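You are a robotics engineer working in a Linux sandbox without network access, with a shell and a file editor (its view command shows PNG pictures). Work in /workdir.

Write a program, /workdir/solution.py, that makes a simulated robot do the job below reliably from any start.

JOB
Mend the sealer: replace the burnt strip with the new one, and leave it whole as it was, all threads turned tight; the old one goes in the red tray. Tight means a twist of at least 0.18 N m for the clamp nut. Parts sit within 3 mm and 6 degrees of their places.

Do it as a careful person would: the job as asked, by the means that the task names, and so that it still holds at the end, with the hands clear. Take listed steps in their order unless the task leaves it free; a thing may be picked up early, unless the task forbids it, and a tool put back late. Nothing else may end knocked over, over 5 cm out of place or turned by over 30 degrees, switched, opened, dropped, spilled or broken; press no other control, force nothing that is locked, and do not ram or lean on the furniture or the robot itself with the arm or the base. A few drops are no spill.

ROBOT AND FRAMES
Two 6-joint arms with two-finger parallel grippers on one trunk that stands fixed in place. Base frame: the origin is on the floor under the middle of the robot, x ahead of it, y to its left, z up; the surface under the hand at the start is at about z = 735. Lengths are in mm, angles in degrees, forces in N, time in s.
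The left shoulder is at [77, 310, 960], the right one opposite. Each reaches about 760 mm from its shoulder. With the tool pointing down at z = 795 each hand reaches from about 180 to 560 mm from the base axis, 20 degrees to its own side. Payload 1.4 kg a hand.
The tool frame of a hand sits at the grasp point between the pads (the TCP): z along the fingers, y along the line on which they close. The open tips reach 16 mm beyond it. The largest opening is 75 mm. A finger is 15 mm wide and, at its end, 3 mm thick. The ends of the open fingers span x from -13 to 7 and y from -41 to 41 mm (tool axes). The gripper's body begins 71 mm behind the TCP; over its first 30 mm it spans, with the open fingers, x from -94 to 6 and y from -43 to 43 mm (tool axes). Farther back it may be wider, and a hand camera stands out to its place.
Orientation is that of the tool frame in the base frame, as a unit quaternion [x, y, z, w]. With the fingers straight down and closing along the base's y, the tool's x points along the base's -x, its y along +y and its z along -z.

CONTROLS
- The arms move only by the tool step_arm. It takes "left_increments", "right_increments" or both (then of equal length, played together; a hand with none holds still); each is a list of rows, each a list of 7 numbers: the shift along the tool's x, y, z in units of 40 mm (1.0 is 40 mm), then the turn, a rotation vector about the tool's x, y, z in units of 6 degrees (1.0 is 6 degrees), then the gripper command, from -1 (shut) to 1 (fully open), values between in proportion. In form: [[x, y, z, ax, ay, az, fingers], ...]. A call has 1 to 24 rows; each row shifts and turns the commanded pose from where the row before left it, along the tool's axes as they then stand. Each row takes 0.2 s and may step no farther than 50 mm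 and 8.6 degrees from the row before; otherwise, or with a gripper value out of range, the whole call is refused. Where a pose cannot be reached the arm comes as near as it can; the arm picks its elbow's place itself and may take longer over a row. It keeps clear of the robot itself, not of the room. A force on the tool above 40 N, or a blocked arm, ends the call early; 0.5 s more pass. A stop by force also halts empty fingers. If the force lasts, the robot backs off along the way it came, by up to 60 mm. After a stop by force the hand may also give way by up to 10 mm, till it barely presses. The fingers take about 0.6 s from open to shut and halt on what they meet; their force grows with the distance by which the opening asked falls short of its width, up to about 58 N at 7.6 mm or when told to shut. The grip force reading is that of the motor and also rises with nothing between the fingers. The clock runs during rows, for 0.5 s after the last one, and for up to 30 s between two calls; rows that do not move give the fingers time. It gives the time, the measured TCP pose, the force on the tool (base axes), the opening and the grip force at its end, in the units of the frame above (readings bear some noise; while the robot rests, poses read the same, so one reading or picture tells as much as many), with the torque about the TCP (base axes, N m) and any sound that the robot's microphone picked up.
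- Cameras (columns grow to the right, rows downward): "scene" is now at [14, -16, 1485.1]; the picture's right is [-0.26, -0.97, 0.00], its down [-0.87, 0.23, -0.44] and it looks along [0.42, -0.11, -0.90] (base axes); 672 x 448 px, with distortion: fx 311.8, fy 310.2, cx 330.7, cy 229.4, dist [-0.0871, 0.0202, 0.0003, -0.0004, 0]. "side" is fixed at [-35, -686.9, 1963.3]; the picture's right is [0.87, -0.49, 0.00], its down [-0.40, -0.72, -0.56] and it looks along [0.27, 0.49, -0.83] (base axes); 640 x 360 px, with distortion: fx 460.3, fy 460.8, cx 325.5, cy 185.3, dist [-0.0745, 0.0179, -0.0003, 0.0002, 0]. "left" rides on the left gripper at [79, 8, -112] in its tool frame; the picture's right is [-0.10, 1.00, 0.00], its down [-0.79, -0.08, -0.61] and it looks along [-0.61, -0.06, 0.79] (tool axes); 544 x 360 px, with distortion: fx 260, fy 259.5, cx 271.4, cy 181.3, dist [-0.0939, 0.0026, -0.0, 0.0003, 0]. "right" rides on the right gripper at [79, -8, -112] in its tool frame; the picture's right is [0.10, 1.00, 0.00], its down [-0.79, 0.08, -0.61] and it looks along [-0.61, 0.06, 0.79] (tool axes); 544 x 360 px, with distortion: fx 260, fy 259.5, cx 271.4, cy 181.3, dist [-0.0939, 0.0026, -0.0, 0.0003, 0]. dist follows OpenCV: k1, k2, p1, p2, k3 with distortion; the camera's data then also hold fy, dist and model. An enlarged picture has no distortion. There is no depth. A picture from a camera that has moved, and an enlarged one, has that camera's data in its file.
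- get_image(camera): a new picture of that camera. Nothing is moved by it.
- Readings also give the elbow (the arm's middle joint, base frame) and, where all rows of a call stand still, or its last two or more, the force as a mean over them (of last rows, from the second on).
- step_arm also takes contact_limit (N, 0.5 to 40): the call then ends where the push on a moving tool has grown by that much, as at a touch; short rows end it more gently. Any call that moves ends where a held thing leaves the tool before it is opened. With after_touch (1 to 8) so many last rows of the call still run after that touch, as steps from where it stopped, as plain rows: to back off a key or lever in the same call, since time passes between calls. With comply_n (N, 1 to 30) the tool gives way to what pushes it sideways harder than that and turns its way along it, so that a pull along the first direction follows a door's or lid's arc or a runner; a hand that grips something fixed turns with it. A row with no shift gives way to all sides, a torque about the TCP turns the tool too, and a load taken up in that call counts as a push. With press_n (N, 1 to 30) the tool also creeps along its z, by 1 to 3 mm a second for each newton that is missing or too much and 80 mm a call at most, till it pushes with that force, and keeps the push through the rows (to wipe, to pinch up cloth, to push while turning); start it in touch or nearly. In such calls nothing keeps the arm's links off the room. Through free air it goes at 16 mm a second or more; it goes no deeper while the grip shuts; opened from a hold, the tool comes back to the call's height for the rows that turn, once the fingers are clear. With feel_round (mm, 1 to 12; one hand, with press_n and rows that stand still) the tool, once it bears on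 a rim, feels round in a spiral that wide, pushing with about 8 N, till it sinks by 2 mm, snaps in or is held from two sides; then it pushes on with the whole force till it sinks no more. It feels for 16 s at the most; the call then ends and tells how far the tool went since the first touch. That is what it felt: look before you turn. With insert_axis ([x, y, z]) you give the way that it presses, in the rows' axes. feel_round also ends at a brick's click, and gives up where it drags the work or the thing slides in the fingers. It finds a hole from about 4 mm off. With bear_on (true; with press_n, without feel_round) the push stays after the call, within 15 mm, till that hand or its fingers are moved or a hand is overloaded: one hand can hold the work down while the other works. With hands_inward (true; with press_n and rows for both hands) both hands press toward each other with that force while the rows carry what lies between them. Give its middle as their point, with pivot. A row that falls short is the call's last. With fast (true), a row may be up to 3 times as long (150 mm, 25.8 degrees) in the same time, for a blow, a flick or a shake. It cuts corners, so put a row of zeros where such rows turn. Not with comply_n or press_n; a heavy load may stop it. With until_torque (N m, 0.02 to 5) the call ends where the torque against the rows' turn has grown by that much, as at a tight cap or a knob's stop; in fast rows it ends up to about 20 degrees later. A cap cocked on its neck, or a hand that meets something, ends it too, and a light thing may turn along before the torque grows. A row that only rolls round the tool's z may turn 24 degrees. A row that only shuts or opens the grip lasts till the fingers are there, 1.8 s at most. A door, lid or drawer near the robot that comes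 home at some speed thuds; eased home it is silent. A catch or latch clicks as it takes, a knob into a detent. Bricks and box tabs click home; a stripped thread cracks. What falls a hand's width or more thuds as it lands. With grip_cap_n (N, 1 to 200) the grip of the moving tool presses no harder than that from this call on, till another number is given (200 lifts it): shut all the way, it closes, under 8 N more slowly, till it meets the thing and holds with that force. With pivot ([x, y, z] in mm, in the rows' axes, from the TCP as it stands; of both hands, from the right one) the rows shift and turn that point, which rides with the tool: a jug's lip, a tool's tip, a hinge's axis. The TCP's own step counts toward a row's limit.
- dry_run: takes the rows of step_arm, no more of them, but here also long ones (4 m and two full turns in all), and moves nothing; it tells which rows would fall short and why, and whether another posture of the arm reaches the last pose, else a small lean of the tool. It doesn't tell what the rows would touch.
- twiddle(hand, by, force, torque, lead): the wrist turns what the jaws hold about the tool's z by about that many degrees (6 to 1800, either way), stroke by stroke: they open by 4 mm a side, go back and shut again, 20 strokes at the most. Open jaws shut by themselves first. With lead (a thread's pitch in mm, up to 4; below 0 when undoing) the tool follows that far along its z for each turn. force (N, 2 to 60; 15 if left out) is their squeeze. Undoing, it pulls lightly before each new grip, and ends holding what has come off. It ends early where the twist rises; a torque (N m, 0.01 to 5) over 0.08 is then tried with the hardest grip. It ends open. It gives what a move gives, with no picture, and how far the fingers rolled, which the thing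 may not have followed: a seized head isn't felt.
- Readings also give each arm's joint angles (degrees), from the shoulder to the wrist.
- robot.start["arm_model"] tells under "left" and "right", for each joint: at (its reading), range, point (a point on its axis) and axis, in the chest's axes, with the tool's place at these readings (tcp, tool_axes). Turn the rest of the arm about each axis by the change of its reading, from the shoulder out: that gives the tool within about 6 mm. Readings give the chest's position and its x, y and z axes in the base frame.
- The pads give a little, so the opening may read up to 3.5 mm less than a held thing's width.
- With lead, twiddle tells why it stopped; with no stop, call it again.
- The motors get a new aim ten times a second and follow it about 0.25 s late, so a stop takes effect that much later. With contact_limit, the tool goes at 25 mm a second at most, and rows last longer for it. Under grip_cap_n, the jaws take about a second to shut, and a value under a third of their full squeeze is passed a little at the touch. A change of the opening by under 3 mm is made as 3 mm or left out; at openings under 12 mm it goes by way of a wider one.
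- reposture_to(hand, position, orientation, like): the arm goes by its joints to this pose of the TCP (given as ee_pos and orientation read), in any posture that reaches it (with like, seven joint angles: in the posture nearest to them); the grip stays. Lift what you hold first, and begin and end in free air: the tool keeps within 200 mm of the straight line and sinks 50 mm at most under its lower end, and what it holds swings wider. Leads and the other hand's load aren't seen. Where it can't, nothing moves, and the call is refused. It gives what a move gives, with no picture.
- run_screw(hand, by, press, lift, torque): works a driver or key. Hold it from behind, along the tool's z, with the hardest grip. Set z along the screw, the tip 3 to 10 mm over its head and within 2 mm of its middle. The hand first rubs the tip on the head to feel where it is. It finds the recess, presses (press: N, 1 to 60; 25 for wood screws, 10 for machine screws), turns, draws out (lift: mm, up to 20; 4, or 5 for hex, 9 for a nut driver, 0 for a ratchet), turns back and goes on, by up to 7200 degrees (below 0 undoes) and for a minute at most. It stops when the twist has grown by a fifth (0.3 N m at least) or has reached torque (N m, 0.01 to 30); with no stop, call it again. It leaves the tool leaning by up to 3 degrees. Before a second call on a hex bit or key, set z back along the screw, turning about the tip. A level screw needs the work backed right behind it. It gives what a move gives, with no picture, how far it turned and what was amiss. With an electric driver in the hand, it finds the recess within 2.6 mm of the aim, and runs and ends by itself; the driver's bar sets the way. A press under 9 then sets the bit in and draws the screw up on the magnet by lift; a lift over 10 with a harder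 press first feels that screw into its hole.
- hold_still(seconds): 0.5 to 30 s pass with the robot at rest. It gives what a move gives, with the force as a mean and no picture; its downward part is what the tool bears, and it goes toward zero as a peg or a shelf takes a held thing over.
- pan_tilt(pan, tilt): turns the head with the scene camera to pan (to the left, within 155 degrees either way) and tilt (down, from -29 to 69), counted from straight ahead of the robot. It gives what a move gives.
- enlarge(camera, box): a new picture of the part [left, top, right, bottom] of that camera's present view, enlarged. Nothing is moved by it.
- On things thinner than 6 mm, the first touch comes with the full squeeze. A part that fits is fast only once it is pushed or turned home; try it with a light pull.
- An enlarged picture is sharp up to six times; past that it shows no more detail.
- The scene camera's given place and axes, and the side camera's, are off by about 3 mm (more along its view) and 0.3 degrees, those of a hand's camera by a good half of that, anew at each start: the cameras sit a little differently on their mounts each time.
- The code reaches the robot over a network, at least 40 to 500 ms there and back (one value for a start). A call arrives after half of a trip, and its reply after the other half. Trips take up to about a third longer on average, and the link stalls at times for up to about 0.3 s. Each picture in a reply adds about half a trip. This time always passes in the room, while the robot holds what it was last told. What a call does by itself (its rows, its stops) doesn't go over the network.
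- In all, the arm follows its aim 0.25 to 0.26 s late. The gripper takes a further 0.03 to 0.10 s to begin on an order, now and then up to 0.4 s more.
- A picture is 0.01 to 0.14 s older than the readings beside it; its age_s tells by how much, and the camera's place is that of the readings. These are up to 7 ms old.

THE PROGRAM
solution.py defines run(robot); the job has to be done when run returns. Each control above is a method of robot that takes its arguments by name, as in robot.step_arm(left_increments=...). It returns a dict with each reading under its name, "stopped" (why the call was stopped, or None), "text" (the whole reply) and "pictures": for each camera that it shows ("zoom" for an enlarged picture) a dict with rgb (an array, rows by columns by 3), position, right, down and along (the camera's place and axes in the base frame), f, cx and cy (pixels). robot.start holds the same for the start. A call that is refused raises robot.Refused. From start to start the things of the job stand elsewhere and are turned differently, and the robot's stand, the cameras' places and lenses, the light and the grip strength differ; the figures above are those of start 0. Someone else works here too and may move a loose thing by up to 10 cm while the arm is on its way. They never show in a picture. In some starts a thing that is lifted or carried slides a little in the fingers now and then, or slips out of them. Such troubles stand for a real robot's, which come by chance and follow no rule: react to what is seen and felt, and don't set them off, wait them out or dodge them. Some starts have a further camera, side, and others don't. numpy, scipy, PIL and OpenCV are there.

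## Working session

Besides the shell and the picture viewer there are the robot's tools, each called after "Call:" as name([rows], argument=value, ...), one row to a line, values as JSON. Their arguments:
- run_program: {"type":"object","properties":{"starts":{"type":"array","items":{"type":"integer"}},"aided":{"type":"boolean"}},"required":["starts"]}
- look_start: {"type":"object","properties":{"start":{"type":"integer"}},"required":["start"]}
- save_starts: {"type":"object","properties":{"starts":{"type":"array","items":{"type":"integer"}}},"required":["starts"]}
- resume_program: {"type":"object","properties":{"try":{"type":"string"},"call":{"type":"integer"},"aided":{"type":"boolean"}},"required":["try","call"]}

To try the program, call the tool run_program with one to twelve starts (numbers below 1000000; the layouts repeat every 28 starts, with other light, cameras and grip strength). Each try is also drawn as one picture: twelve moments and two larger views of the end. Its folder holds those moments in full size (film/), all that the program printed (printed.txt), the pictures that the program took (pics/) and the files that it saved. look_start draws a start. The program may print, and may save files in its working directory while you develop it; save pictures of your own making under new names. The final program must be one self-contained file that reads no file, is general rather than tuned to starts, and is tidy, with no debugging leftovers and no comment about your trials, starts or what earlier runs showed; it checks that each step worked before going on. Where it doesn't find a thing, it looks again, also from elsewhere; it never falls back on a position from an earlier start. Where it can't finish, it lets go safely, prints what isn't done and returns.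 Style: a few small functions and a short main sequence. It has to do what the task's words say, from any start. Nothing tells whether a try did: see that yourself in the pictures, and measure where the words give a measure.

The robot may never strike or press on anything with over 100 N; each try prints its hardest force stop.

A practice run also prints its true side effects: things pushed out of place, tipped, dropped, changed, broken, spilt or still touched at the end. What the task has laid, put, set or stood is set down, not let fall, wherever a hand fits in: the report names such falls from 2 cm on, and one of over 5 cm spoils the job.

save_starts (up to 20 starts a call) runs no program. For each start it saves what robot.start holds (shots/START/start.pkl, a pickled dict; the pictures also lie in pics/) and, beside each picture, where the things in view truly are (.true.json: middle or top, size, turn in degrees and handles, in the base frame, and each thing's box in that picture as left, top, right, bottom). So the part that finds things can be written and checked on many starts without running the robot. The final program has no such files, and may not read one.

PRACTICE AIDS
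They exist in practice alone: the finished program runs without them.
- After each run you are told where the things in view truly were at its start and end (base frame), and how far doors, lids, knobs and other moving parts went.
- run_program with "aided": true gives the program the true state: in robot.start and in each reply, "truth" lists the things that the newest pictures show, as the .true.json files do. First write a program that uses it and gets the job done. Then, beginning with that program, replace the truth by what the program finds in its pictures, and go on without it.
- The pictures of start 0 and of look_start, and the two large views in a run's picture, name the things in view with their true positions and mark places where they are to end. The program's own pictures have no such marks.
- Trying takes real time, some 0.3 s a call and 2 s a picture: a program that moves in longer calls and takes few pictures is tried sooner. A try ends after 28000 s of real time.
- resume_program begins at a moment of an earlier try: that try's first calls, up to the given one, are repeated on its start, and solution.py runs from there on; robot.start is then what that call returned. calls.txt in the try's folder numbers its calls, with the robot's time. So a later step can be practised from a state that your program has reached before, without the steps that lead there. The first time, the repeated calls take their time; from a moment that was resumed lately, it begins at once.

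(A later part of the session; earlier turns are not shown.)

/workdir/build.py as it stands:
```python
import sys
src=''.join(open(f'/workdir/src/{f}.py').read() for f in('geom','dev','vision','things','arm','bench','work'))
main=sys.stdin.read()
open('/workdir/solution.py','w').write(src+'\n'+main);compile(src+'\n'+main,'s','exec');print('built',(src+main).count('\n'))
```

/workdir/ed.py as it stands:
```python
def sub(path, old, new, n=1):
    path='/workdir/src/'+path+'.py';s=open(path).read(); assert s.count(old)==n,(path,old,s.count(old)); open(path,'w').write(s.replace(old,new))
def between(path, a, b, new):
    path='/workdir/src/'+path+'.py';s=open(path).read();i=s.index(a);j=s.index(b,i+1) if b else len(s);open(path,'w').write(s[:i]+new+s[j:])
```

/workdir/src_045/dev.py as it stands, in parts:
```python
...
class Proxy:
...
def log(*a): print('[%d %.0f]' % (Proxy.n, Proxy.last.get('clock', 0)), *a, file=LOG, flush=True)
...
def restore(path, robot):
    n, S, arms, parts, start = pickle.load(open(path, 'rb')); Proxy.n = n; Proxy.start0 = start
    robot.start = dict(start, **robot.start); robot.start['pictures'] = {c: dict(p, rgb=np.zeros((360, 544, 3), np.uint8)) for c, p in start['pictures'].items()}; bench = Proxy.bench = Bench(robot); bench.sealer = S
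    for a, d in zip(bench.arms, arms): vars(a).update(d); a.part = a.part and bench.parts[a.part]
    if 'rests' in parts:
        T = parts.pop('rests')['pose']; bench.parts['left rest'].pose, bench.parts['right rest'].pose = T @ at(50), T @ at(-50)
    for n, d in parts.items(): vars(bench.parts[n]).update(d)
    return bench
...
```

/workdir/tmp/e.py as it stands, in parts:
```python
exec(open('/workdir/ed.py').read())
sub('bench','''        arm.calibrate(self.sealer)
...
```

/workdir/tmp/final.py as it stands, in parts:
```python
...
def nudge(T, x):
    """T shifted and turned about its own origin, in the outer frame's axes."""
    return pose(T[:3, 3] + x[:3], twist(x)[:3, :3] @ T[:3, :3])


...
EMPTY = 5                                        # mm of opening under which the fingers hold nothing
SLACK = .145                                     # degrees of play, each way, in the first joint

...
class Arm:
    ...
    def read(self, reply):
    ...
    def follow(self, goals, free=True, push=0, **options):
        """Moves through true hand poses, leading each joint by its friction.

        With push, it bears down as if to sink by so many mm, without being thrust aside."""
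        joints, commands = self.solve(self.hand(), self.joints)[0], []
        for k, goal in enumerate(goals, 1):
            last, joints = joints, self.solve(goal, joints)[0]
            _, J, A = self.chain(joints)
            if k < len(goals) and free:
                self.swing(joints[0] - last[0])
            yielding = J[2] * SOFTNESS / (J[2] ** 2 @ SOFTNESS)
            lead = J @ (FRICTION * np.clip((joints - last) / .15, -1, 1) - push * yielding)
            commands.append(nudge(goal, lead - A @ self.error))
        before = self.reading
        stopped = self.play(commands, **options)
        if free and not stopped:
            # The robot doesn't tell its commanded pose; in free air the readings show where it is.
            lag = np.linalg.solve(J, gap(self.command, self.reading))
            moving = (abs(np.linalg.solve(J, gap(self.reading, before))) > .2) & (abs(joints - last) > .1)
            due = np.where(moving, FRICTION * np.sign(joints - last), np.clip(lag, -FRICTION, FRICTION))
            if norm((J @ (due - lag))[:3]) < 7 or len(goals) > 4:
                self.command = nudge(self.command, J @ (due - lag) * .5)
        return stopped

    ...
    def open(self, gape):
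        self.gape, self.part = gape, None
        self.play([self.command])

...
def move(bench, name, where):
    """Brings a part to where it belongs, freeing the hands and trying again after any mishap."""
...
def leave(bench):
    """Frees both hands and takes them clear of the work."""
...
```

```bash
cd /workdir && cut -c1-330 runs/047_start1502/log.txt
```

```text
[388 622] MOVE cover seat right [-120.94   59.39] 90 0 [0. 0.] 90 True -70.0 [0. 0.]
[389 624]       STEP 6 cmd-read [-1.06 -0.8  -0.53 -0.37 -0.35 -0.38] read [ 274.74 -183.72  797.58] F [3.7, 0.1, -0.5] q [22.9, 3.7, 0.0, 141.4, 27.5, 70.1, -67.6] []
[389 624]    settle 0 [-0.31 -0.73 -1.23 -0.37 -0.04 -0.33]
[390 624]    look [ 0.11 -0.09  0.55 -0.09  0.12  0.03] tip [-120.24  -34.98   -7.14] sd [0.23 0.86 0.23]
[391 624]    FIT cover_shape BAD 36 173 0.0
[391 624]    search cover [(array([-126.93,   65.39,   92.  ]), 0.79), (array([-26.91,  93.32,  68.  ]), 0.12)]
[392 624]    FIT cover_shape BAD 9 144 0.0
[393 624]    FIT cover_shape BAD 11 157 0.0
[394 631]       STEP 15 cmd-read [-0.97 -2.98  0.7  -0.21  0.34 -0.54] read [ 294.18 -482.89  984.07] F [-0.9, 0.4, -0.1] q [-41.2, -1.4, 0.0, 101.0, 66.1, 75.9, -40.8] []
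[397 632]    search cover [(array([-181.9 ,  142.13,   92.  ]), 0.39), (array([ 67.97, -48.05,  92.  ]), 0.07)]
[397 632]    surveyed cover [-181.9   142.13  -58.      0.      0.     92.  ] 
[397 632] MISHAP the cover was not where it had been
[397 632] MOVE cover seat right [-181.9   142.13] 92 0 [-119.96   60.09] 90 False -70.0 [20.  0.]
[398 638]       STEP 18 cmd-read [ 0.32  3.14 -0.04  0.31  0.17  0.57] read [ 217.79 -102.82  795.92] F [-2.0, -2.2, 1.1] q [38.2, 17.8, 0.0, 127.5, 38.5, 61.2, -52.2] []
[398 638]    settle 0 [-0.76  0.97  1.17  0.08  0.19  0.26]
[399 638]    look [ 2.31  0.56 -0.16 -0.07 -0.21  0.1 ] tip [-175.58   46.77   -9.33] sd [0.44 1.01 0.35]
[400 638]    found cover [-176.61  142.81  -58.26] 92 0 0 False 
[401 640]       STEP 5 cmd-read [ 0.93  2.42 -0.39  0.27  0.33 -0.09] read [218.54 -77.46 765.52] F [-2.2, -1.8, 1.0] q [41.8, 25.4, 0.0, 125.4, 31.3, 61.0, -48.1] []
[401 640]    settle 1 [ 0.32  0.43  1.02  0.23  0.24 -0.07]
[402 640]    FIT sealer_shape BAD 40 40 1.0
[402 640]    FIT sealer_shape BAD 39 39 1.0
[403 640]    found cover [-177.54  142.54  -59.2 ] 92 0 0 False 
[404 643]       STEP 2 cmd-read [-2.88 -2.28 -9.04 -0.08  0.82  0.19] read [218.74 -78.16 757.22] F [0.0, -1.5, 7.5] q [41.8, 26.9, 0.0, 125.9, 29.3, 61.0, -48.1] []
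[405 644]       STEP 1 cmd-read [-1.3  -1.63 -8.71 -0.23  0.12  0.22] read [218.93 -77.87 757.4 ] F [0.6, -1.2, 9.9] q [41.4, 27.2, 0.0, 125.5, 29.8, 60.4, -48.5] []
[406 645]       STEP 1 cmd-read [-3.15 -2.78 -9.29 -0.52 -0.01  0.37] read [218.58 -77.72 757.2 ] F [-0.5, -2.1, 11.6] q [41.5, 27.3, 0.0, 125.5, 29.8, 60.4, -48.3] []
[407 646]       STEP 1 cmd-read [-3.21 -3.24 -9.   -0.57  0.05  0.93] read [218.65 -77.25 756.9 ] F [2.2, -1.8, 14.9] q [41.5, 27.2, 0.0, 125.6, 29.5, 60.4, -47.9] []
[408 646]       STEP 1 cmd-read [-3.1  -3.13 -8.94 -0.55  0.03  0.89] read [218.64 -77.36 756.8 ] F [0.7, -2.3, 16.2] q [41.5, 27.2, 0.0, 125.6, 29.5, 60.5, -47.9] []
[409 647]       STEP 1 cmd-read [-3.1  -3.13 -8.74 -0.55  0.03  0.89] read [218.64 -77.36 756.6 ] F [-1.2, -3.2, 18.6] q [41.5, 27.3, 0.0, 125.6, 29.5, 60.4, -48.0] []
[409 647]    settle 5 [ 0.47 -0.53 -5.16 -0.02 -0.35  0.49]
[410 649]       STEP 1 cmd-read [-6.57 -4.4  -3.42 -0.84  0.82  0.5 ] read [221.78 -75.7  753.87] F [0.4, -1.6, 15.2] q [41.5, 27.8, 0.0, 125.5, 28.5, 60.6, -48.3] []
[410 649]    squeeze 24.8
[411 651]       STEP 8 cmd-read [ 2.52  5.04 20.31  0.62 -0.33 -0.64] read [221.86 -77.8  782.13] F [0.1, -0.5, -3.2] q [41.4, 22.9, 0.0, 124.2, 35.0, 60.9, -49.1] []
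[411 651]    pull [-0.27 -2.19 28.31] [ 0.1 -0.5 -3.2] 24.8
[412 651]    FIT cover_shape BAD 76 165 0.18
[412 651]    hold [-0.97 -0.51  3.41 -0.4  -1.59  0.26] 
[412 651] CHECKPOINT picked call 412
[413 654]       STEP 5 cmd-read [ 0.15  0.74 17.31  0.15  0.11 -0.72] read [ 273.49 -161.46  776.99] F [1.4, 2.3, -1.7] q [29.1, 9.5, 0.0, 141.0, 21.0, 72.8, -61.2] []
[414 654]    look [-1.44  0.18  0.2  -0.25  0.21  0.18] tip [-121.56  -10.76  -27.72] sd [0.21 0.97 0.2 ]
[415 654]    hold [-0.96 -0.54  1.91  0.01  0.    0.11] 
[416 655]       STEP 3 cmd-read [-3.34  0.53 10.11  0.44  1.04 -0.82] read [ 274.19 -162.44  748.5 ] F [-3.9, -1.0, 8.3] q [28.1, 15.1, 0.0, 144.0, 11.6, 71.7, -61.8] []
[417 656]       STEP 1 cmd-read [-2.32  2.42 -2.59  0.66  0.38 -0.3 ] read [ 273.91 -162.46  746.09] F [-6.1, -3.1, 30.7] q [28.1, 15.9, 0.0, 143.6, 11.7, 71.6, -61.6] []
[417 656]    down [-0.64 -2.68 -4.83 -0.78  0.18  0.26] [-6.1 -3.1 30.7]
[418 657]       STEP 1 cmd-read [-1.04  0.54 -0.9  -0.    0.03 -0.01] read [ 274.6  -162.46  746.99] F [-8.9, -3.1, 27.1] q [28.0, 15.8, 0.0, 143.4, 11.9, 71.6, -61.7] []
[419 659]       STEP 1 cmd-read [-0.16  0.38 -2.39  0.16 -0.32  0.09] read [ 273.72 -162.3   748.48] F [0.3, 0.8, 1.1] q [28.1, 15.5, 0.0, 143.2, 12.7, 71.6, -61.5] []
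[420 660]       STEP 3 cmd-read [ 0.43  1.04 18.75  0.09  0.19 -0.57] read [ 276.98 -161.23  763.2 ] F [0.0, 1.0, -2.4] q [28.0, 12.3, 0.0, 142.2, 16.3, 71.6, -62.2] []
[421 661]       STEP 2 cmd-read [-3.78 -0.67 17.29  0.03  0.79 -0.48] read [ 282.86 -174.94  763.63] F [1.3, 1.4, -0.7] q [24.8, 11.4, 0.0, 143.3, 16.1, 71.3, -66.2] []
[422 661]    look [-0.03 -0.43  0.57  0.09 -0.06  0.02] tip [-112.07  -24.67  -40.68] sd [0.18 1.12 0.16]
[423 661]    found cover [-122.     56.28  -59.62] 90 0 0 False 
[423 661] MOVE cover seat right [-122.     56.28] 90 0 [0. 0.] 90 True -70.0 [0. 0.]
[424 663]       STEP 2 cmd-read [-1.54  0.9  17.72  0.21  0.57 -0.63] read [ 278.71 -188.5   780.89] F [0.6, 1.6, -1.2] q [21.6, 6.3, 0.0, 143.8, 21.7, 70.2, -68.9] []
[425 664]       STEP 2 cmd-read [-2.1   1.33 17.58  0.03  0.64 -0.76] read [ 278.08 -187.27  781.  ] F [-1.5, -0.9, -0.4] q [21.9, 6.3, 0.0, 143.9, 21.6, 70.2, -68.9] []
[426 665]       STEP 2 cmd-read [-0.41  2.24 18.48  0.17  0.13 -0.78] read [ 276.45 -188.32  780.08] F [1.2, 0.8, -3.4] q [21.9, 6.4, 0.0, 143.8, 22.0, 70.2, -69.0] []
[427 666]       STEP 2 cmd-read [-0.95  1.91 17.96 -0.01  0.48 -0.94] read [ 277.13 -188.28  780.6 ] F [2.4, 0.7, -2.2] q [21.8, 6.3, 0.0, 143.9, 21.9, 70.2, -69.1] []
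[428 667]       STEP 2 cmd-read [-2.03  1.01 18.24 -0.11  0.58 -1.09] read [ 278.24 -187.46  780.31] F [1.8, -0.2, -0.6] q [21.9, 6.3, 0.0, 143.9, 21.6, 70.2, -69.1] []
[429 668]       STEP 2 cmd-read [-1.7   0.99 18.25  0.02  0.57 -1.09] read [ 277.94 -187.5   780.29] F [1.2, -0.5, -1.5] q [21.9, 6.3, 0.0, 143.9, 21.6, 70.2, -69.1] []
[430 669]       STEP 2 cmd-read [-1.73  1.59 17.76 -0.08  0.52 -0.68] read [ 277.86 -187.85  780.81] F [-0.5, 0.3, -0.8] q [21.8, 6.2, 0.0, 143.9, 21.7, 70.2, -68.8] []
[430 669]    settle 5 [-4.5  -1.09 14.28 -0.4   1.1  -0.8 ]
[431 669]    look [ 0.26 -0.57  0.29  0.02 -0.03 -0.17] tip [-116.91  -38.17  -23.3 ] sd [0.21 1.29 0.19]
[432 669]    found cover [-122.08   56.83  -58.76] 90 0 0 False 
[433 671]       STEP 4 cmd-read [-8.99 15.39  2.97  2.85  2.17  0.64] read [ 282.93 -176.66  761.19] F [-2.3, -7.1, 21.2] q [26.5, 12.0, 0.0, 143.3, 15.5, 74.5, -63.4] []
[434 672]       STEP 3 cmd-read [-9.82 15.94  6.26  3.87  1.91  0.6 ] read [ 282.8  -176.61  761.34] F [0.5, -4.5, 16.8] q [26.9, 12.1, 0.0, 143.0, 15.9, 75.0, -63.3] []
[435 674]       STEP 3 cmd-read [-11.85  14.65   5.31   3.8    2.29   0.44] read [ 282.72 -176.43  761.33] F [1.0, -6.3, 16.5] q [27.1, 12.0, 0.0, 143.1, 15.8, 75.2, -63.2] []
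[436 675]       STEP 3 cmd-read [-11.57  14.82   5.36   3.82   2.41   0.47] read [ 282.76 -176.43  761.43] F [1.6, -4.6, 16.7] q [27.1, 11.9, 0.0, 143.2, 15.6, 75.2, -63.2] []
[437 676]       STEP 3 cmd-read [-10.75  15.43   5.84   3.63   2.23   0.38] read [ 282.84 -176.56  761.35] F [-1.4, -4.6, 16.6] q [26.9, 11.9, 0.0, 143.2, 15.6, 75.0, -63.4] []
[438 678]       STEP 3 cmd-read [-10.52  15.25   5.84   3.65   2.2    0.38] read [ 282.84 -176.26  761.45] F [2.1, -5.0, 16.1] q [27.0, 11.9, 0.0, 143.2, 15.6, 75.0, -63.3] []
[438 678]    settle 5 [-10.04  12.73   3.46   3.37   2.38   0.13]
[439 678]    look [ 0.93 -0.93 -0.14 -0.21 -0.05 -0.16] tip [-110.8   -26.84  -42.57] sd [0.18 1.24 0.15]
[440 678]    found cover [-122.02   58.48  -58.62] 90 0 0 False 
[441 680]       STEP 3 cmd-read [-13.91  19.73 -13.36   4.98   2.22   0.86] read [ 280.62 -181.33  760.41] F [-0.3, -0.9, 1.4] q [26.9, 12.5, 0.0, 142.5, 17.3, 76.0, -63.2] ['stops so far: 1, the hardest at 44 N', 'stopped in row 3 (right hand): the force on the tool passed its limit at 44 N (the readings are from after the stop
[441 680] STOP stopped in row 3 (right hand): the force on the tool passed its limit at 44 N (the readings are from after the stop); the commanded pose is now the measured one ['clock: 679.8', "right joints allow a turn about the tool's z of: [200.0, -50.0]", 'stops so far: 1, the hardest at 44 N', 'stopped in row 3 (right hand)
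[442 681]       STEP 4 cmd-read [-4.14 -1.22 -0.95 -0.5   0.74  0.01] read [ 270.85 -160.38  748.  ] F [-0.9, -3.0, 6.2] q [28.1, 15.0, 0.0, 144.5, 11.3, 70.6, -62.0] ['stops so far: 1, the hardest at 44 N']
[443 682]       STEP 1 cmd-read [ 3.55  0.41  4.65 -0.19 -0.63  0.16] read [ 271.6  -159.04  748.92] F [-0.9, -1.1, -1.2] q [28.3, 14.9, 0.0, 144.3, 11.3, 70.7, -61.6] ['stops so far: 1, the hardest at 44 N']
[444 683]       STEP 1 cmd-read [ 3.1  -0.44  4.04 -0.2  -0.59  0.25] read [ 272.95 -159.23  749.52] F [-0.6, 0.3, -1.6] q [28.1, 14.8, 0.0, 144.2, 11.3, 70.7, -61.8] ['stops so far: 1, the hardest at 44 N']
[445 684]       STEP 1 cmd-read [ 0.99 -0.71  1.19 -0.24 -0.23  0.04] read [ 273.16 -159.96  751.61] F [-1.7, -1.2, -0.2] q [28.0, 14.2, 0.0, 144.1, 12.1, 70.7, -62.0] ['stops so far: 1, the hardest at 44 N']
[446 685]       STEP 1 cmd-read [-0.05 -1.86 -0.55 -0.43 -0.05 -0.36] read [ 269.18 -161.37  748.37] F [-1.0, -0.3, 1.5] q [28.1, 15.0, 0.0, 144.1, 12.3, 70.7, -62.0] ['stops so far: 1, the hardest at 44 N']
[446 685]    settle 5 [ 2.51  0.23  1.95  0.08 -0.7  -0.19]
[447 686]       STEP 1 cmd-read [-2.41 -2.71 -1.85 -0.59  0.61 -0.35] read [ 269.94 -160.84  748.58] F [-2.0, -0.7, 1.2] q [28.1, 15.0, 0.0, 144.1, 12.1, 70.6, -62.0] ['stops so far: 1, the hardest at 44 N']
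[447 686]    squeeze 24.8
[448 688]       STEP 8 cmd-read [ 4.67  2.61  4.51  0.46 -0.9  -0.  ] read [ 269.08 -161.57  792.57] F [0.0, -0.5, -2.1] q [28.0, 5.6, 0.0, 140.8, 25.0, 70.6, -62.0] ['stops so far: 1, the hardest at 44 N']
[448 688]    pull [-1.51 -0.7  44.07] [ 0.  -0.5 -2.1] 24.8
[449 688]    hold [-2.19 -0.55  2.01  0.11 -0.25 -0.89] 
[449 688] CHECKPOINT picked call 449
[449 688] CRASH ~~~~~~~~~~~~~~~~~~~~~~~~~^^^^^^^^^^^^^^^^^^^
  File "solution.py", line 1435, in fasten
    def fasten(*a): raise Failed('enough')
                    ^^^^^^^^^^^^^^^^^^^^^^
<run_path>.Failed: enough
```

```bash
cd /workdir && python3 - <<'EOF'
import re,glob,numpy as np
for d in sorted(glob.glob('runs/046_start*'))+sorted(glob.glob('runs/02[0-9]_start*'))[:30]:
    try: t=open(d+'/log.txt').read()
    except: continue
    F=[]
    for m in re.finditer(r'pull \[([^\]]*)\] \[([^\]]*)\]',t):
        g=np.array(m[1].split(),float);f=np.array(m[2].split(),float)
        if g[2]>20: F.append(np.linalg.norm(f))
    S=[(int(m[1]),np.array(m[2].split(),float)) for m in re.finditer(r'settle (\d) \[([^\]]*)\]',t)]
    big=[np.round(g[:3],1).tolist() for k,g in S if np.linalg.norm(g[:3])>4]
    if F: print(d,len(F),np.round([np.median(F),max(F)],1),len(S),big)
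EOF
```

```text
runs/046_start1012 14 [3.4 5.8] 116 [[1.8, -1.8, 3.6]]
runs/046_start1042 13 [ 2.7 11.2] 112 [[-3.1, 1.7, -6.0], [-1.5, 1.9, -4.3]]
runs/046_start1071 14 [2.7 4.5] 114 [[1.8, -1.4, 4.3]]
runs/046_start1093 12 [2.3 4. ] 101 []
runs/046_start1122 12 [ 2.8 11.8] 100 [[2.4, -1.4, 4.3], [3.0, -2.4, 5.2]]
runs/046_start1184 12 [2.6 6.3] 99 [[2.7, -1.9, 4.7], [3.0, -1.5, 3.4]]
runs/046_start1207 12 [2.9 5.1] 98 []
runs/046_start1301 13 [2.8 9.8] 109 [[-4.3, 2.3, -4.6], [2.1, -1.8, 4.6]]
runs/046_start1340 12 [3.  4.9] 101 []
runs/046_start1411 14 [2.6 6. ] 115 []
runs/046_start1502 14 [ 2.7 10.3] 109 [[1.2, -0.1, -4.8], [-4.2, -2.0, 13.4], [-8.7, 11.4, 4.1]]
runs/046_start1613 12 [2.9 4.3] 98 []
runs/020_start10 12 [2.6 4. ] 152 []
runs/020_start16 13 [3.1 9. ] 158 []
runs/020_start17 12 [2.5 5.6] 149 []
runs/020_start20 13 [3.2 7.8] 165 []
runs/020_start23 12 [2.7 8.7] 156 [[1.7, -1.0, 3.7], [2.5, 1.1, 3.0]]
runs/020_start3 14 [2.4 4.2] 162 []
runs/020_start4 14 [2.3 4.4] 183 [[-3.0, 1.7, -3.0]]
runs/020_start6 14 [ 2.7 10.3] 165 [[0.3, -1.2, 4.8], [-6.0, 3.3, -9.1], [7.2, -4.3, -4.2], [-0.1, -0.9, -4.6], [-3.4, 2.6, -7.0], [-1.7, 0.2, -5.0], [6.7, -3.8, 0.6], [3.2, -0.8, 3.8], [1.6, -0.9, 4.0], [1.1, -0.7, 5.4]]
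runs/020_start7 14 [2.8 8.1] 160 []
runs/020_start8 12 [2.5 5.8] 149 [[-3.5, -1.4, -4.6]]
runs/021_start1 12 [3.4 4.4] 151 []
runs/021_start102 8 [ 2.9 13.4] 74 []
runs/021_start13 13 [2.5 7.7] 168 [[4.3, -1.4, 6.4]]
runs/021_start2 12 [ 3.7 13.5] 152 [[2.3, -1.2, 3.6]]
runs/021_start21 12 [2.7 4.5] 149 []
runs/021_start215 12 [3.6 6.6] 159 [[2.6, -1.7, 3.7]]
runs/021_start25 12 [2.8 9.7] 157 [[-0.3, -0.4, -4.2]]
runs/021_start333 12 [ 2.6 12.9] 149 []
runs/021_start41 13 [2.9 7.8] 165 [[2.5, -1.0, 6.1], [4.4, -2.8, -0.0]]
runs/021_start474 12 [2.6 4.9] 150 []
runs/021_start58 13 [3.1 8.2] 157 [[2.8, 0.7, 3.0]]
runs/021_start6 13 [3.  9.4] 159 [[-2.0, 0.8, -3.7], [-2.6, -0.7, -4.2], [2.7, -1.4, 3.1]]
runs/023_start102 8 [ 3.2 10.1] 82 []
runs/023_start567 13 [3.1 4.7] 159 []
runs/023_start589 12 [2.4 3.8] 145 []
runs/023_start620 14 [2.4 4. ] 182 [[-2.4, 1.4, -4.0], [1.7, -0.4, 3.7], [-1.5, 1.4, -4.5], [-2.2, 2.4, -4.5]]
runs/023_start655 14 [3.9 5.7] 176 []
```

```bash
cd /workdir && export OMP_NUM_THREADS=1 && cp -r src src_046 && python3 - <<'EOF'
exec(open('/workdir/ed.py').read())
sub('arm',"""        if free and not stopped:
            # The robot""","""        if free and self.force[2] >= TOUCH: log('   BORNE', self.force, len(goals))  # dev
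        if free and not stopped and self.force[2] < TOUCH:
            # The robot""")
sub('arm',"""            if norm((J @ (due - lag))[:3]) < 7 or len(goals) > 4:
                self.command = nudge(self.command, J @ (due - lag) * .5)
""","""            drift = J @ (due - lag)
            if norm(drift[:3]) > 7: log('   DRIFT', drift[:3], self.force, len(goals))  # dev
            if norm(drift[:3]) < 7 or norm(self.force) < TOUCH or len(goals) > 4:
                self.command = nudge(self.command, drift * .5)
""")
sub('arm',"""SLACK = .145 ""","""TOUCH = 7                                        # N under which a force may be mere friction
SLACK = .145 """)
EOF
python3 build.py <<'EOF'
def run(robot):
    robot=Proxy(robot);bench=restore('/workdir/runs/046_start1502/ck_388.pkl',robot)
    try:
        move(bench,'cover','seat');leave(bench)
    except Exception:
        import traceback; log('CRASH', traceback.format_exc()[-200:])
EOF
```

```text
built 1429
```

Call:
resume_program(try="046_start1502", call=388)

```text
start 1502: the program ran to its end; ended at 705 s after 85 calls; force stops 0; side effects: none; picture: runs/048_start1502/film.png
truly, at the start (base frame, mm): new strip middle [260.0, -420.0, 759.0], turned -90.0 degrees; strip cover middle [395.0, -150.0, 811.0], turned -90.0 degrees; clamp collar middle [395.0, -30.0, 813.0], turned -90.0 degrees; clamp collar middle [395.0, -270.0, 813.0], turned -90.0 degrees; clamp nut middle [395.0, -30.0, 826.0], turned -90.0 degrees; clamp nut middle [395.0, -270.0, 826.0], turned -90.0 degrees; red tray top [365.0, 180.0, 750.0], turned -90.0 degrees; bag sealer middle [412.0, -150.0, 810.0], turned -90.0 degrees; scrap tray middle [365.0, 180.0, 759.0], turned -90.0 degrees; green work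 board middle [345.0, -150.0, 744.0], turned -90.0 degrees; sealer leaflet middle [620.0, -150.0, 868.0], turned -90.0 degrees
truly, at the end (base frame, mm): new strip middle [395.0, -150.0, 809.0], turned -90.0 degrees; strip cover middle [395.0, -150.0, 811.0], turned -90.0 degrees; clamp collar middle [335.0, 49.0, 751.0], turned 0.0 degrees; clamp collar middle [335.0, -349.0, 751.0], turned 0.0 degrees; clamp nut middle [395.0, 49.0, 753.0], turned -66.0 degrees; clamp nut middle [397.0, -351.0, 753.0], turned -10.0 degrees; burnt strip middle [366.0, 180.0, 755.0], turned 0.0 degrees; red tray top [365.0, 180.0, 750.0], turned -90.0 degrees; scrap tray middle [365.0, 180.0, 759.0], turned -90.0 degrees; bag sealer middle [412.0, -150.0, 810.0], turned -90.0 degrees; green work board middle [345.0, -150.0, 744.0], turned -90.0 degrees
```

```bash
cd /workdir && grep -v FIT runs/048_start1502/log.txt | cut -c1-150 | sed -n 8,60p; cat summ.sh
```

```text
[397 632] MOVE cover seat right [-181.9   142.13] 92 0 [-119.96   60.09] 90 False -70.0 [20.  0.]
[398 639]    settle 0 [0.02 1.38 1.26 0.25 0.36 0.35]
[399 639]    look [ 2.29  0.7  -0.19 -0.06 -0.22  0.14] tip [-176.38   46.51   -9.44] sd [0.44 1.01 0.36]
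[400 639]    found cover [-176.53  142.71  -58.11] 92 0 0 False 
[401 641]    settle 1 [-0.56  1.15  1.06  0.44  0.52 -0.21]
[403 641]    found cover [-177.05  142.42  -58.86] 92 0 0 False 
[404 644]    BORNE [-2.5 -2.2  8. ] 2
[405 645]    BORNE [-2.4 -1.6  8.7] 1
[407 646]    BORNE [-1.7 -1.7  9.3] 1
[408 647]    BORNE [-1.6 -1.6  9.1] 1
[409 648]    BORNE [-1.4 -1.4  9.7] 1
[409 648]    settle 5 [ 1.04  0.01 -5.44 -0.13 -0.25 -0.04]
[410 650]    squeeze 26.2
[411 652]    pull [-0.05 -0.81 41.14] [ 0.5 -0.7 -1.8] 24.5
[412 652]    hold [ -2.83  -1.45   1.56 -18.34   3.42   0.17] 
[412 652] CHECKPOINT picked call 412
[414 654]    look [ 0.72  0.15 -0.05  0.13 -0.32  0.07] tip [-120.89   -7.83  -13.53] sd [0.2 1.6 0.2]
[415 654]    hold [ -1.69  -3.12   0.88 -17.7    2.45  -2.35] 
[417 657]    down [-1.17  0.45  8.09  0.27  0.46 -0.08] [-0.9 -1.4 11.8]
[422 662]    look [-0.99 -0.34 -0.49  0.07  0.14 -0.02] tip [-118.    -20.94   -2.23] sd [0.23 1.15 0.24]
[423 662]    found cover [-132.73   60.67  -58.67] 93 0 0 False 
[423 662] MOVE cover seat right [-132.73   60.67] 93 0 [0. 0.] 90 True -70.0 [0. 0.]
[424 663]    settle 0 [-0.3   0.15 -0.85 -0.34  0.04  0.27]
[425 663]    look [-1.36 -0.45  0.67 -0.21  0.37  0.04] tip [-128.46  -34.79   -7.33] sd [0.24 1.03 0.25]
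[426 663]    found cover [-132.27   61.27  -58.84] 93 0 0 False 
[427 666]    settle 1 [ 0.18  0.19  0.57  0.07 -0.13  0.01]
[428 666]    look [ 0.29  0.19  0.69 -0.15 -0.    0.1 ] tip [-128.26   -8.65  -39.15] sd [0.19 0.95 0.18]
[429 666]    found cover [-132.36   61.57  -58.86] 93 0 0 False 
[431 668]    settle 2 [-0.14  0.03  0.07 -0.01  0.08 -0.05]
[432 670]    squeeze 24.5
[433 672]    pull [-1.29 -1.68 44.59] [ 0.4 -1.  -4.4] 24.5
[434 672]    hold [-0.28 -0.62  0.2  -0.01  0.01  0.28] 
[434 672] CHECKPOINT picked call 434
[436 676]    look [-0.18  0.07 -0.28  0.28 -0.08 -0.33] tip [ -3.03 -70.92  48.12] sd [0.24 0.49 0.28]
[437 676]    hold [-0.59 -0.63  0.58 -0.14  0.12  0.31] 
[441 679]    settle 3 [ 0.1   0.63  0.36  0.18 -0.09 -0.37]
[442 679]    look [-0.16  0.44 -0.06  0.09  0.01 -0.1 ] tip [ -0.94 -69.6   43.01] sd [0.2  0.46 0.24]
[443 679]    hold [-0.57 -0.62  0.4  -0.14  0.26  0.29] 
[444 681]    settle 1 [ 0.13 -0.3  -0.76  0.04  0.25 -0.07]
[445 681]    look [ 0.06  0.37  0.15  0.09 -0.    0.01] tip [ -0.75 -68.76  36.51] sd [0.18 0.4  0.21]
[446 681]    hold [-0.46 -0.59  0.35 -0.25  0.15  0.28] 
[450 685]    settle 3 [ 0.36 -0.42  0.54 -0.11  0.04 -0.12]
[451 685]    look [-0.33  0.39 -0.12  0.07  0.1   0.03] tip [ -1.33 -68.73  34.99] sd [0.17 0.37 0.19]
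[452 685]    hold [-0.43 -0.6   0.32 -0.3   0.13  0.27] 
[456 688]    settle 3 [ 0.9  -0.4   0.83 -0.09 -0.05 -0.05]
[457 688]    look [ 0.15  0.26 -0.07  0.04  0.02  0.03] tip [ -1.41 -68.91  34.77] sd [0.17 0.36 0.2 ]
[458 688]    hold [-0.46 -0.61  0.36 -0.34  0.15  0.26] 
[462 692]    settle 3 [ 0.49 -0.51  0.82 -0.08 -0.04 -0.12]
[462 692] ALIGNED cover 4 [-0.63  0.52 30.27  0.08  0.04  0.12]
[462 692] CHECKPOINT aligned call 462
[464 694]    hold [-0.42 -0.62  0.34 -0.41  0.11  0.24] 
[464 694]    holes [ 0.42  0.5  19.64  0.42  1.15 19.84] [ 0.3 -0.2  0.3]
[466 697]    hold [-0.3  -0.57  0.2  -0.55  0.04  0.2 ] 
for d in runs/$1_start*; do s=${d##*start}; echo "== $s  wiggles $(grep -c wiggle $d/log.txt) twist $(grep twist $d/log.txt | tr -d '[' | tr ']' ' ' | awk '{printf "%s ",$6}') BAD $(grep BAD $d/log.txt | awk '{printf "%s:%s ", substr($1,2), substr($4,1,4)}' | cut -c1-120)"; grep -E 'MISHAP|FAILED|CRASH|SOUND|INSERTED.* [1-9]$' $d/log.txt | cut -c1-130;  grep STOP $d/log.txt | grep -v 'torque grew' | cut -c1-130; done
```

```bash
cd /workdir && python3 build.py < main_full.txt; df -h . | tail -1
```

```text
built 1428
/dev/vda        252G  6.4G   75G   8% /
```

Call:
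run_program(starts=[2016,2049,2109,2168,2226,2283,2340,2399,2456,2514,2571,2629])

```text
start 2016: the program ran to its end; ended at 1221 s after 792 calls; force stops 0; side effects: none; picture: runs/049_start2016/film.png
truly, at the start (base frame, mm): new strip middle [310.0, -320.0, 759.0], turned -90.0 degrees; strip cover middle [445.0, -50.0, 811.0], turned -90.0 degrees; clamp collar middle [445.0, 70.0, 813.0], turned -90.0 degrees; clamp collar middle [445.0, -170.0, 813.0], turned -90.0 degrees; clamp nut middle [445.0, 70.0, 826.0], turned -90.0 degrees; clamp nut middle [445.0, -170.0, 826.0], turned -90.0 degrees; red tray top [415.0, 280.0, 750.0], turned -90.0 degrees; scrap tray middle [415.0, 280.0, 759.0], turned -90.0 degrees; bag sealer middle [462.0, -50.0, 810.0], turned -90.0 degrees; green work board middle [395.0, -50.0, 744.0], turned -90.0 degrees; sealer leaflet middle [673.0, -29.0, 868.0], turned -90.0 degrees
truly, at the end (base frame, mm): new strip middle [445.0, -50.0, 809.0], turned -90.0 degrees; strip cover middle [445.0, -50.0, 811.0], turned -90.0 degrees; clamp collar middle [445.0, 69.0, 813.0], turned -90.0 degrees; clamp collar middle [444.0, -170.0, 813.0], turned -90.0 degrees; clamp nut middle [445.0, 70.0, 826.0], turned -121.0 degrees; clamp nut middle [445.0, -170.0, 826.0], turned -35.0 degrees; burnt strip middle [416.0, 281.0, 755.0], turned 0.0 degrees; red tray top [415.0, 280.0, 750.0], turned -90.0 degrees; scrap tray middle [415.0, 280.0, 759.0], turned -90.0 degrees

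start 2049: the program ran to its end; ended at 1117 s after 764 calls; force stops 0; side effects: none; picture: runs/049_start2049/film.png
truly, at the start (base frame, mm): new strip middle [310.0, -270.0, 759.0], turned -90.0 degrees; strip cover middle [445.0, 0.0, 811.0], turned -90.0 degrees; clamp collar middle [445.0, 120.0, 813.0], turned -90.0 degrees; clamp collar middle [445.0, -120.0, 813.0], turned -90.0 degrees; clamp nut middle [445.0, 120.0, 826.0], turned -90.0 degrees; clamp nut middle [445.0, -120.0, 826.0], turned -90.0 degrees; red tray top [415.0, 330.0, 750.0], turned -90.0 degrees; scrap tray middle [415.0, 330.0, 759.0], turned -90.0 degrees
truly, at the end (base frame, mm): new strip middle [445.0, 0.0, 809.0], turned -90.0 degrees; strip cover middle [445.0, 1.0, 811.0], turned -90.0 degrees; clamp collar middle [445.0, 119.0, 813.0], turned -91.0 degrees; clamp collar middle [445.0, -121.0, 813.0], turned -90.0 degrees; clamp nut middle [445.0, 120.0, 826.0], turned 175.0 degrees; clamp nut middle [445.0, -120.0, 826.0], turned -31.0 degrees; burnt strip middle [414.0, 331.0, 755.0], turned 0.0 degrees; red tray top [415.0, 330.0, 750.0], turned -90.0 degrees; scrap tray middle [415.0, 330.0, 759.0], turned -90.0 degrees

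start 2109: the program ran to its end; ended at 1290 s after 834 calls; force stops 0; side effects: none; picture: runs/049_start2109/film.png
truly, at the start (base frame, mm): new strip middle [360.0, -320.0, 759.0], turned -90.0 degrees; strip cover middle [495.0, -50.0, 811.0], turned -90.0 degrees; clamp collar middle [495.0, 70.0, 813.0], turned -90.0 degrees; clamp collar middle [495.0, -170.0, 813.0], turned -90.0 degrees; clamp nut middle [495.0, 70.0, 826.0], turned -90.0 degrees; clamp nut middle [495.0, -170.0, 826.0], turned -90.0 degrees; red tray top [465.0, 280.0, 750.0], turned -90.0 degrees; green work board middle [445.0, -50.0, 744.0], turned -90.0 degrees; scrap tray middle [465.0, 280.0, 759.0], turned -90.0 degrees; bag sealer middle [512.0, -50.0, 810.0], turned -90.0 degrees
truly, at the end (base frame, mm): new strip middle [495.0, -49.0, 809.0], turned -90.0 degrees; strip cover middle [495.0, -50.0, 811.0], turned -90.0 degrees; clamp collar middle [495.0, 70.0, 813.0], turned -90.0 degrees; clamp collar middle [495.0, -170.0, 813.0], turned -90.0 degrees; clamp nut middle [495.0, 70.0, 826.0], turned -151.0 degrees; clamp nut middle [495.0, -170.0, 826.0], turned -32.0 degrees; burnt strip middle [467.0, 279.0, 755.0], turned 0.0 degrees; red tray top [465.0, 280.0, 750.0], turned -90.0 degrees; scrap tray middle [465.0, 280.0, 759.0], turned -90.0 degrees

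start 2168: the program ran to its end; ended at 1122 s after 719 calls; force stops 0; side effects: none; picture: runs/049_start2168/film.png
truly, at the start (base frame, mm): new strip middle [310.0, -270.0, 759.0], turned -90.0 degrees; strip cover middle [445.0, 0.0, 811.0], turned -90.0 degrees; clamp collar middle [445.0, 120.0, 813.0], turned -90.0 degrees; clamp collar middle [445.0, -120.0, 813.0], turned -90.0 degrees; clamp nut middle [445.0, 120.0, 826.0], turned -90.0 degrees; clamp nut middle [445.0, -120.0, 826.0], turned -90.0 degrees; red tray top [415.0, 330.0, 750.0], turned -90.0 degrees; bag sealer middle [462.0, 0.0, 810.0], turned -90.0 degrees; green work board middle [395.0, 0.0, 744.0], turned -90.0 degrees; scrap tray middle [415.0, 330.0, 759.0], turned -90.0 degrees; sealer leaflet middle [670.0, 0.0, 868.0], turned -90.0 degrees
truly, at the end (base frame, mm): new strip middle [445.0, 0.0, 809.0], turned -90.0 degrees; strip cover middle [445.0, 0.0, 811.0], turned -90.0 degrees; clamp collar middle [445.0, 120.0, 813.0], turned -91.0 degrees; clamp collar middle [446.0, -120.0, 813.0], turned -90.0 degrees; clamp nut middle [445.0, 120.0, 826.0], turned -178.0 degrees; clamp nut middle [445.0, -120.0, 826.0], turned -30.0 degrees; burnt strip middle [418.0, 331.0, 755.0], turned 1.0 degrees; red tray top [415.0, 330.0, 750.0], turned -90.0 degrees; scrap tray middle [415.0, 330.0, 759.0], turned -90.0 degrees

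start 2226: the program ran to its end; ended at 1128 s after 648 calls; force stops 0; side effects: none; picture: runs/049_start2226/film.png
truly, at the start (base frame, mm): new strip middle [260.0, -420.0, 759.0], turned -90.0 degrees; strip cover middle [395.0, -150.0, 811.0], turned -90.0 degrees; clamp collar middle [395.0, -30.0, 813.0], turned -90.0 degrees; clamp collar middle [395.0, -270.0, 813.0], turned -90.0 degrees; clamp nut middle [395.0, -30.0, 826.0], turned -90.0 degrees; clamp nut middle [395.0, -270.0, 826.0], turned -90.0 degrees; red tray top [365.0, 180.0, 750.0], turned -90.0 degrees; bag sealer middle [412.0, -150.0, 810.0], turned -90.0 degrees; green work board middle [345.0, -150.0, 744.0], turned -90.0 degrees; scrap tray middle [365.0, 180.0, 759.0], turned -90.0 degrees; sealer leaflet middle [620.0, -150.0, 868.0], turned -90.0 degrees
truly, at the end (base frame, mm): new strip middle [442.0, -435.0, 751.0], turned -90.0 degrees; strip cover middle [275.0, -90.0, 753.0], turned -90.0 degrees; clamp collar middle [336.0, 52.0, 751.0], turned 0.0 degrees; clamp collar middle [338.0, -351.0, 751.0], turned 180.0 degrees; clamp nut middle [396.0, 51.0, 753.0], turned -46.0 degrees; clamp nut middle [396.0, -350.0, 753.0], turned -9.0 degrees; burnt strip middle [364.0, 181.0, 755.0], turned 0.0 degrees; red tray top [365.0, 180.0, 750.0], turned -90.0 degrees; scrap tray middle [365.0, 180.0, 759.0], turned -90.0 degrees; bag sealer middle [412.0, -150.0, 810.0], turned -90.0 degrees; green work board middle [345.0, -150.0, 744.0], turned -90.0 degrees
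Stopped: the new strip could not be brought to its place. Not done: new strip to seat, cover to seat, right collar to seat, left collar to seat, left nut to seat, right nut to seat

start 2283: the program ran to its end; ended at 1191 s after 765 calls; force stops 0; side effects: none; picture: runs/049_start2283/film.png
truly, at the start (base frame, mm): new strip middle [360.0, -270.0, 759.0], turned -90.0 degrees; strip cover middle [495.0, 0.0, 811.0], turned -90.0 degrees; clamp collar middle [495.0, 120.0, 813.0], turned -90.0 degrees; clamp collar middle [495.0, -120.0, 813.0], turned -90.0 degrees; clamp nut middle [495.0, 120.0, 826.0], turned -90.0 degrees; clamp nut middle [495.0, -120.0, 826.0], turned -90.0 degrees; red tray top [465.0, 330.0, 750.0], turned -90.0 degrees; green work board middle [445.0, 0.0, 744.0], turned -90.0 degrees; bag sealer middle [512.0, 0.0, 810.0], turned -90.0 degrees; scrap tray middle [465.0, 330.0, 759.0], turned -90.0 degrees
truly, at the end (base frame, mm): new strip middle [495.0, 0.0, 809.0], turned -90.0 degrees; strip cover middle [495.0, 0.0, 811.0], turned -90.0 degrees; clamp collar middle [495.0, 121.0, 813.0], turned -90.0 degrees; clamp collar middle [496.0, -120.0, 813.0], turned -90.0 degrees; clamp nut middle [495.0, 120.0, 826.0], turned -118.0 degrees; clamp nut middle [495.0, -120.0, 826.0], turned -154.0 degrees; burnt strip middle [466.0, 331.0, 755.0], turned 0.0 degrees; red tray top [465.0, 330.0, 750.0], turned -90.0 degrees; scrap tray middle [465.0, 330.0, 759.0], turned -90.0 degrees

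start 2340: the program ran to its end; ended at 1233 s after 887 calls; force stops 0; side effects: none; picture: runs/049_start2340/film.png
truly, at the start (base frame, mm): new strip middle [360.0, -320.0, 759.0], turned -90.0 degrees; strip cover middle [495.0, -50.0, 811.0], turned -90.0 degrees; clamp collar middle [495.0, 70.0, 813.0], turned -90.0 degrees; clamp collar middle [495.0, -170.0, 813.0], turned -90.0 degrees; clamp nut middle [495.0, 70.0, 826.0], turned -90.0 degrees; clamp nut middle [495.0, -170.0, 826.0], turned -90.0 degrees; red tray top [465.0, 280.0, 750.0], turned -90.0 degrees; scrap tray middle [465.0, 280.0, 759.0], turned -90.0 degrees; green work board middle [445.0, -50.0, 744.0], turned -90.0 degrees; bag sealer middle [512.0, -50.0, 810.0], turned -90.0 degrees
truly, at the end (base frame, mm): new strip middle [495.0, -50.0, 809.0], turned -90.0 degrees; strip cover middle [496.0, -50.0, 811.0], turned -90.0 degrees; clamp collar middle [495.0, 71.0, 813.0], turned -98.0 degrees; clamp collar middle [495.0, -170.0, 813.0], turned -91.0 degrees; clamp nut middle [495.0, 70.0, 826.0], turned -83.0 degrees; clamp nut middle [428.0, -197.0, 753.0], turned -33.0 degrees; burnt strip middle [465.0, 283.0, 755.0], turned 0.0 degrees; red tray top [465.0, 280.0, 750.0], turned -90.0 degrees; scrap tray middle [465.0, 280.0, 759.0], turned -90.0 degrees
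Stopped: the right nut could not be brought to its place. Not done: right nut to seat

start 2399: the program ran to its end; ended at 1285 s after 823 calls; force stops 0; side effects: none; picture: runs/049_start2399/film.png
truly, at the start (base frame, mm): new strip middle [360.0, -270.0, 759.0], turned -90.0 degrees; strip cover middle [495.0, 0.0, 811.0], turned -90.0 degrees; clamp collar middle [495.0, 120.0, 813.0], turned -90.0 degrees; clamp collar middle [495.0, -120.0, 813.0], turned -90.0 degrees; clamp nut middle [495.0, 120.0, 826.0], turned -90.0 degrees; clamp nut middle [495.0, -120.0, 826.0], turned -90.0 degrees; red tray top [465.0, 330.0, 750.0], turned -90.0 degrees; scrap tray middle [465.0, 330.0, 759.0], turned -90.0 degrees
truly, at the end (base frame, mm): new strip middle [495.0, 1.0, 809.0], turned -90.0 degrees; strip cover middle [494.0, 1.0, 811.0], turned -90.0 degrees; clamp collar middle [495.0, 120.0, 813.0], turned -108.0 degrees; clamp collar middle [495.0, -120.0, 813.0], turned -87.0 degrees; clamp nut middle [495.0, 120.0, 826.0], turned 177.0 degrees; clamp nut middle [495.0, -120.0, 826.0], turned -124.0 degrees; burnt strip middle [465.0, 330.0, 755.0], turned 0.0 degrees; red tray top [465.0, 330.0, 750.0], turned -90.0 degrees; scrap tray middle [465.0, 330.0, 759.0], turned -90.0 degrees

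start 2456: the program ran to its end; ended at 1314 s after 801 calls; force stops 0; side effects: none; picture: runs/049_start2456/film.png
truly, at the start (base frame, mm): new strip middle [360.0, -320.0, 759.0], turned -90.0 degrees; strip cover middle [495.0, -50.0, 811.0], turned -90.0 degrees; clamp collar middle [495.0, 70.0, 813.0], turned -90.0 degrees; clamp collar middle [495.0, -170.0, 813.0], turned -90.0 degrees; clamp nut middle [495.0, 70.0, 826.0], turned -90.0 degrees; clamp nut middle [495.0, -170.0, 826.0], turned -90.0 degrees; red tray top [465.0, 280.0, 750.0], turned -90.0 degrees; scrap tray middle [465.0, 280.0, 759.0], turned -90.0 degrees; green work board middle [445.0, -50.0, 744.0], turned -90.0 degrees; bag sealer middle [512.0, -50.0, 810.0], turned -90.0 degrees
truly, at the end (base frame, mm): new strip middle [495.0, -50.0, 809.0], turned -90.0 degrees; strip cover middle [496.0, -49.0, 811.0], turned -90.0 degrees; clamp collar middle [495.0, 71.0, 813.0], turned -90.0 degrees; clamp collar middle [496.0, -170.0, 813.0], turned -90.0 degrees; clamp nut middle [495.0, 70.0, 826.0], turned -79.0 degrees; clamp nut middle [495.0, -170.0, 826.0], turned -34.0 degrees; burnt strip middle [467.0, 280.0, 755.0], turned 0.0 degrees; red tray top [465.0, 280.0, 750.0], turned -90.0 degrees; scrap tray middle [465.0, 280.0, 759.0], turned -90.0 degrees

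start 2514: the program ran to its end; ended at 1438 s after 835 calls; force stops 0; side effects: none; picture: runs/049_start2514/film.png
truly, at the start (base frame, mm): new strip middle [360.0, -270.0, 759.0], turned -90.0 degrees; strip cover middle [495.0, 0.0, 811.0], turned -90.0 degrees; clamp collar middle [495.0, 120.0, 813.0], turned -90.0 degrees; clamp collar middle [495.0, -120.0, 813.0], turned -90.0 degrees; clamp nut middle [495.0, 120.0, 826.0], turned -90.0 degrees; clamp nut middle [495.0, -120.0, 826.0], turned -90.0 degrees; red tray top [465.0, 330.0, 750.0], turned -90.0 degrees; green work board middle [445.0, 0.0, 744.0], turned -90.0 degrees; bag sealer middle [512.0, 0.0, 810.0], turned -90.0 degrees; scrap tray middle [465.0, 330.0, 759.0], turned -90.0 degrees
truly, at the end (base frame, mm): new strip middle [494.0, -1.0, 809.0], turned -90.0 degrees; strip cover middle [495.0, 1.0, 811.0], turned -90.0 degrees; clamp collar middle [495.0, 121.0, 813.0], turned -74.0 degrees; clamp collar middle [495.0, -120.0, 813.0], turned 42.0 degrees; clamp nut middle [494.0, 120.0, 826.0], turned -15.0 degrees; clamp nut middle [494.0, -120.0, 826.0], turned 148.0 degrees; burnt strip middle [465.0, 331.0, 755.0], turned 1.0 degrees; red tray top [465.0, 330.0, 750.0], turned -90.0 degrees; scrap tray middle [465.0, 330.0, 759.0], turned -90.0 degrees

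start 2571: the program ran to its end; ended at 1256 s after 806 calls; force stops 0; side effects: none; picture: runs/049_start2571/film.png
truly, at the start (base frame, mm): new strip middle [360.0, -320.0, 759.0], turned -90.0 degrees; strip cover middle [495.0, -50.0, 811.0], turned -90.0 degrees; clamp collar middle [495.0, 70.0, 813.0], turned -90.0 degrees; clamp collar middle [495.0, -170.0, 813.0], turned -90.0 degrees; clamp nut middle [495.0, 70.0, 826.0], turned -90.0 degrees; clamp nut middle [495.0, -170.0, 826.0], turned -90.0 degrees; red tray top [465.0, 280.0, 750.0], turned -90.0 degrees; scrap tray middle [465.0, 280.0, 759.0], turned -90.0 degrees
truly, at the end (base frame, mm): new strip middle [495.0, -50.0, 809.0], turned -90.0 degrees; strip cover middle [495.0, -51.0, 811.0], turned -90.0 degrees; clamp collar middle [494.0, 71.0, 813.0], turned -90.0 degrees; clamp collar middle [495.0, -169.0, 813.0], turned -89.0 degrees; clamp nut middle [495.0, 70.0, 826.0], turned -120.0 degrees; clamp nut middle [495.0, -170.0, 826.0], turned -29.0 degrees; burnt strip middle [465.0, 279.0, 755.0], turned 0.0 degrees; red tray top [465.0, 280.0, 750.0], turned -90.0 degrees; scrap tray middle [465.0, 280.0, 759.0], turned -90.0 degrees

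start 2629: the program ran to its end; ended at 1259 s after 838 calls; force stops 0; side effects: none; picture: runs/049_start2629/film.png
truly, at the start (base frame, mm): new strip middle [360.0, -320.0, 759.0], turned -90.0 degrees; strip cover middle [495.0, -50.0, 811.0], turned -90.0 degrees; clamp collar middle [495.0, 70.0, 813.0], turned -90.0 degrees; clamp collar middle [495.0, -170.0, 813.0], turned -90.0 degrees; clamp nut middle [495.0, 70.0, 826.0], turned -90.0 degrees; clamp nut middle [495.0, -170.0, 826.0], turned -90.0 degrees; red tray top [465.0, 280.0, 750.0], turned -90.0 degrees; scrap tray middle [465.0, 280.0, 759.0], turned -90.0 degrees; green work board middle [445.0, -50.0, 744.0], turned -90.0 degrees; bag sealer middle [512.0, -50.0, 810.0], turned -90.0 degrees
truly, at the end (base frame, mm): new strip middle [495.0, -50.0, 809.0], turned -90.0 degrees; strip cover middle [494.0, -51.0, 811.0], turned -90.0 degrees; clamp collar middle [494.0, 70.0, 813.0], turned -97.0 degrees; clamp collar middle [495.0, -169.0, 813.0], turned -84.0 degrees; clamp nut middle [495.0, 70.0, 826.0], turned -79.0 degrees; clamp nut middle [495.0, -170.0, 826.0], turned -32.0 degrees; burnt strip middle [465.0, 282.0, 755.0], turned 0.0 degrees; red tray top [465.0, 280.0, 750.0], turned -90.0 degrees; scrap tray middle [465.0, 280.0, 759.0], turned -90.0 degrees
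```

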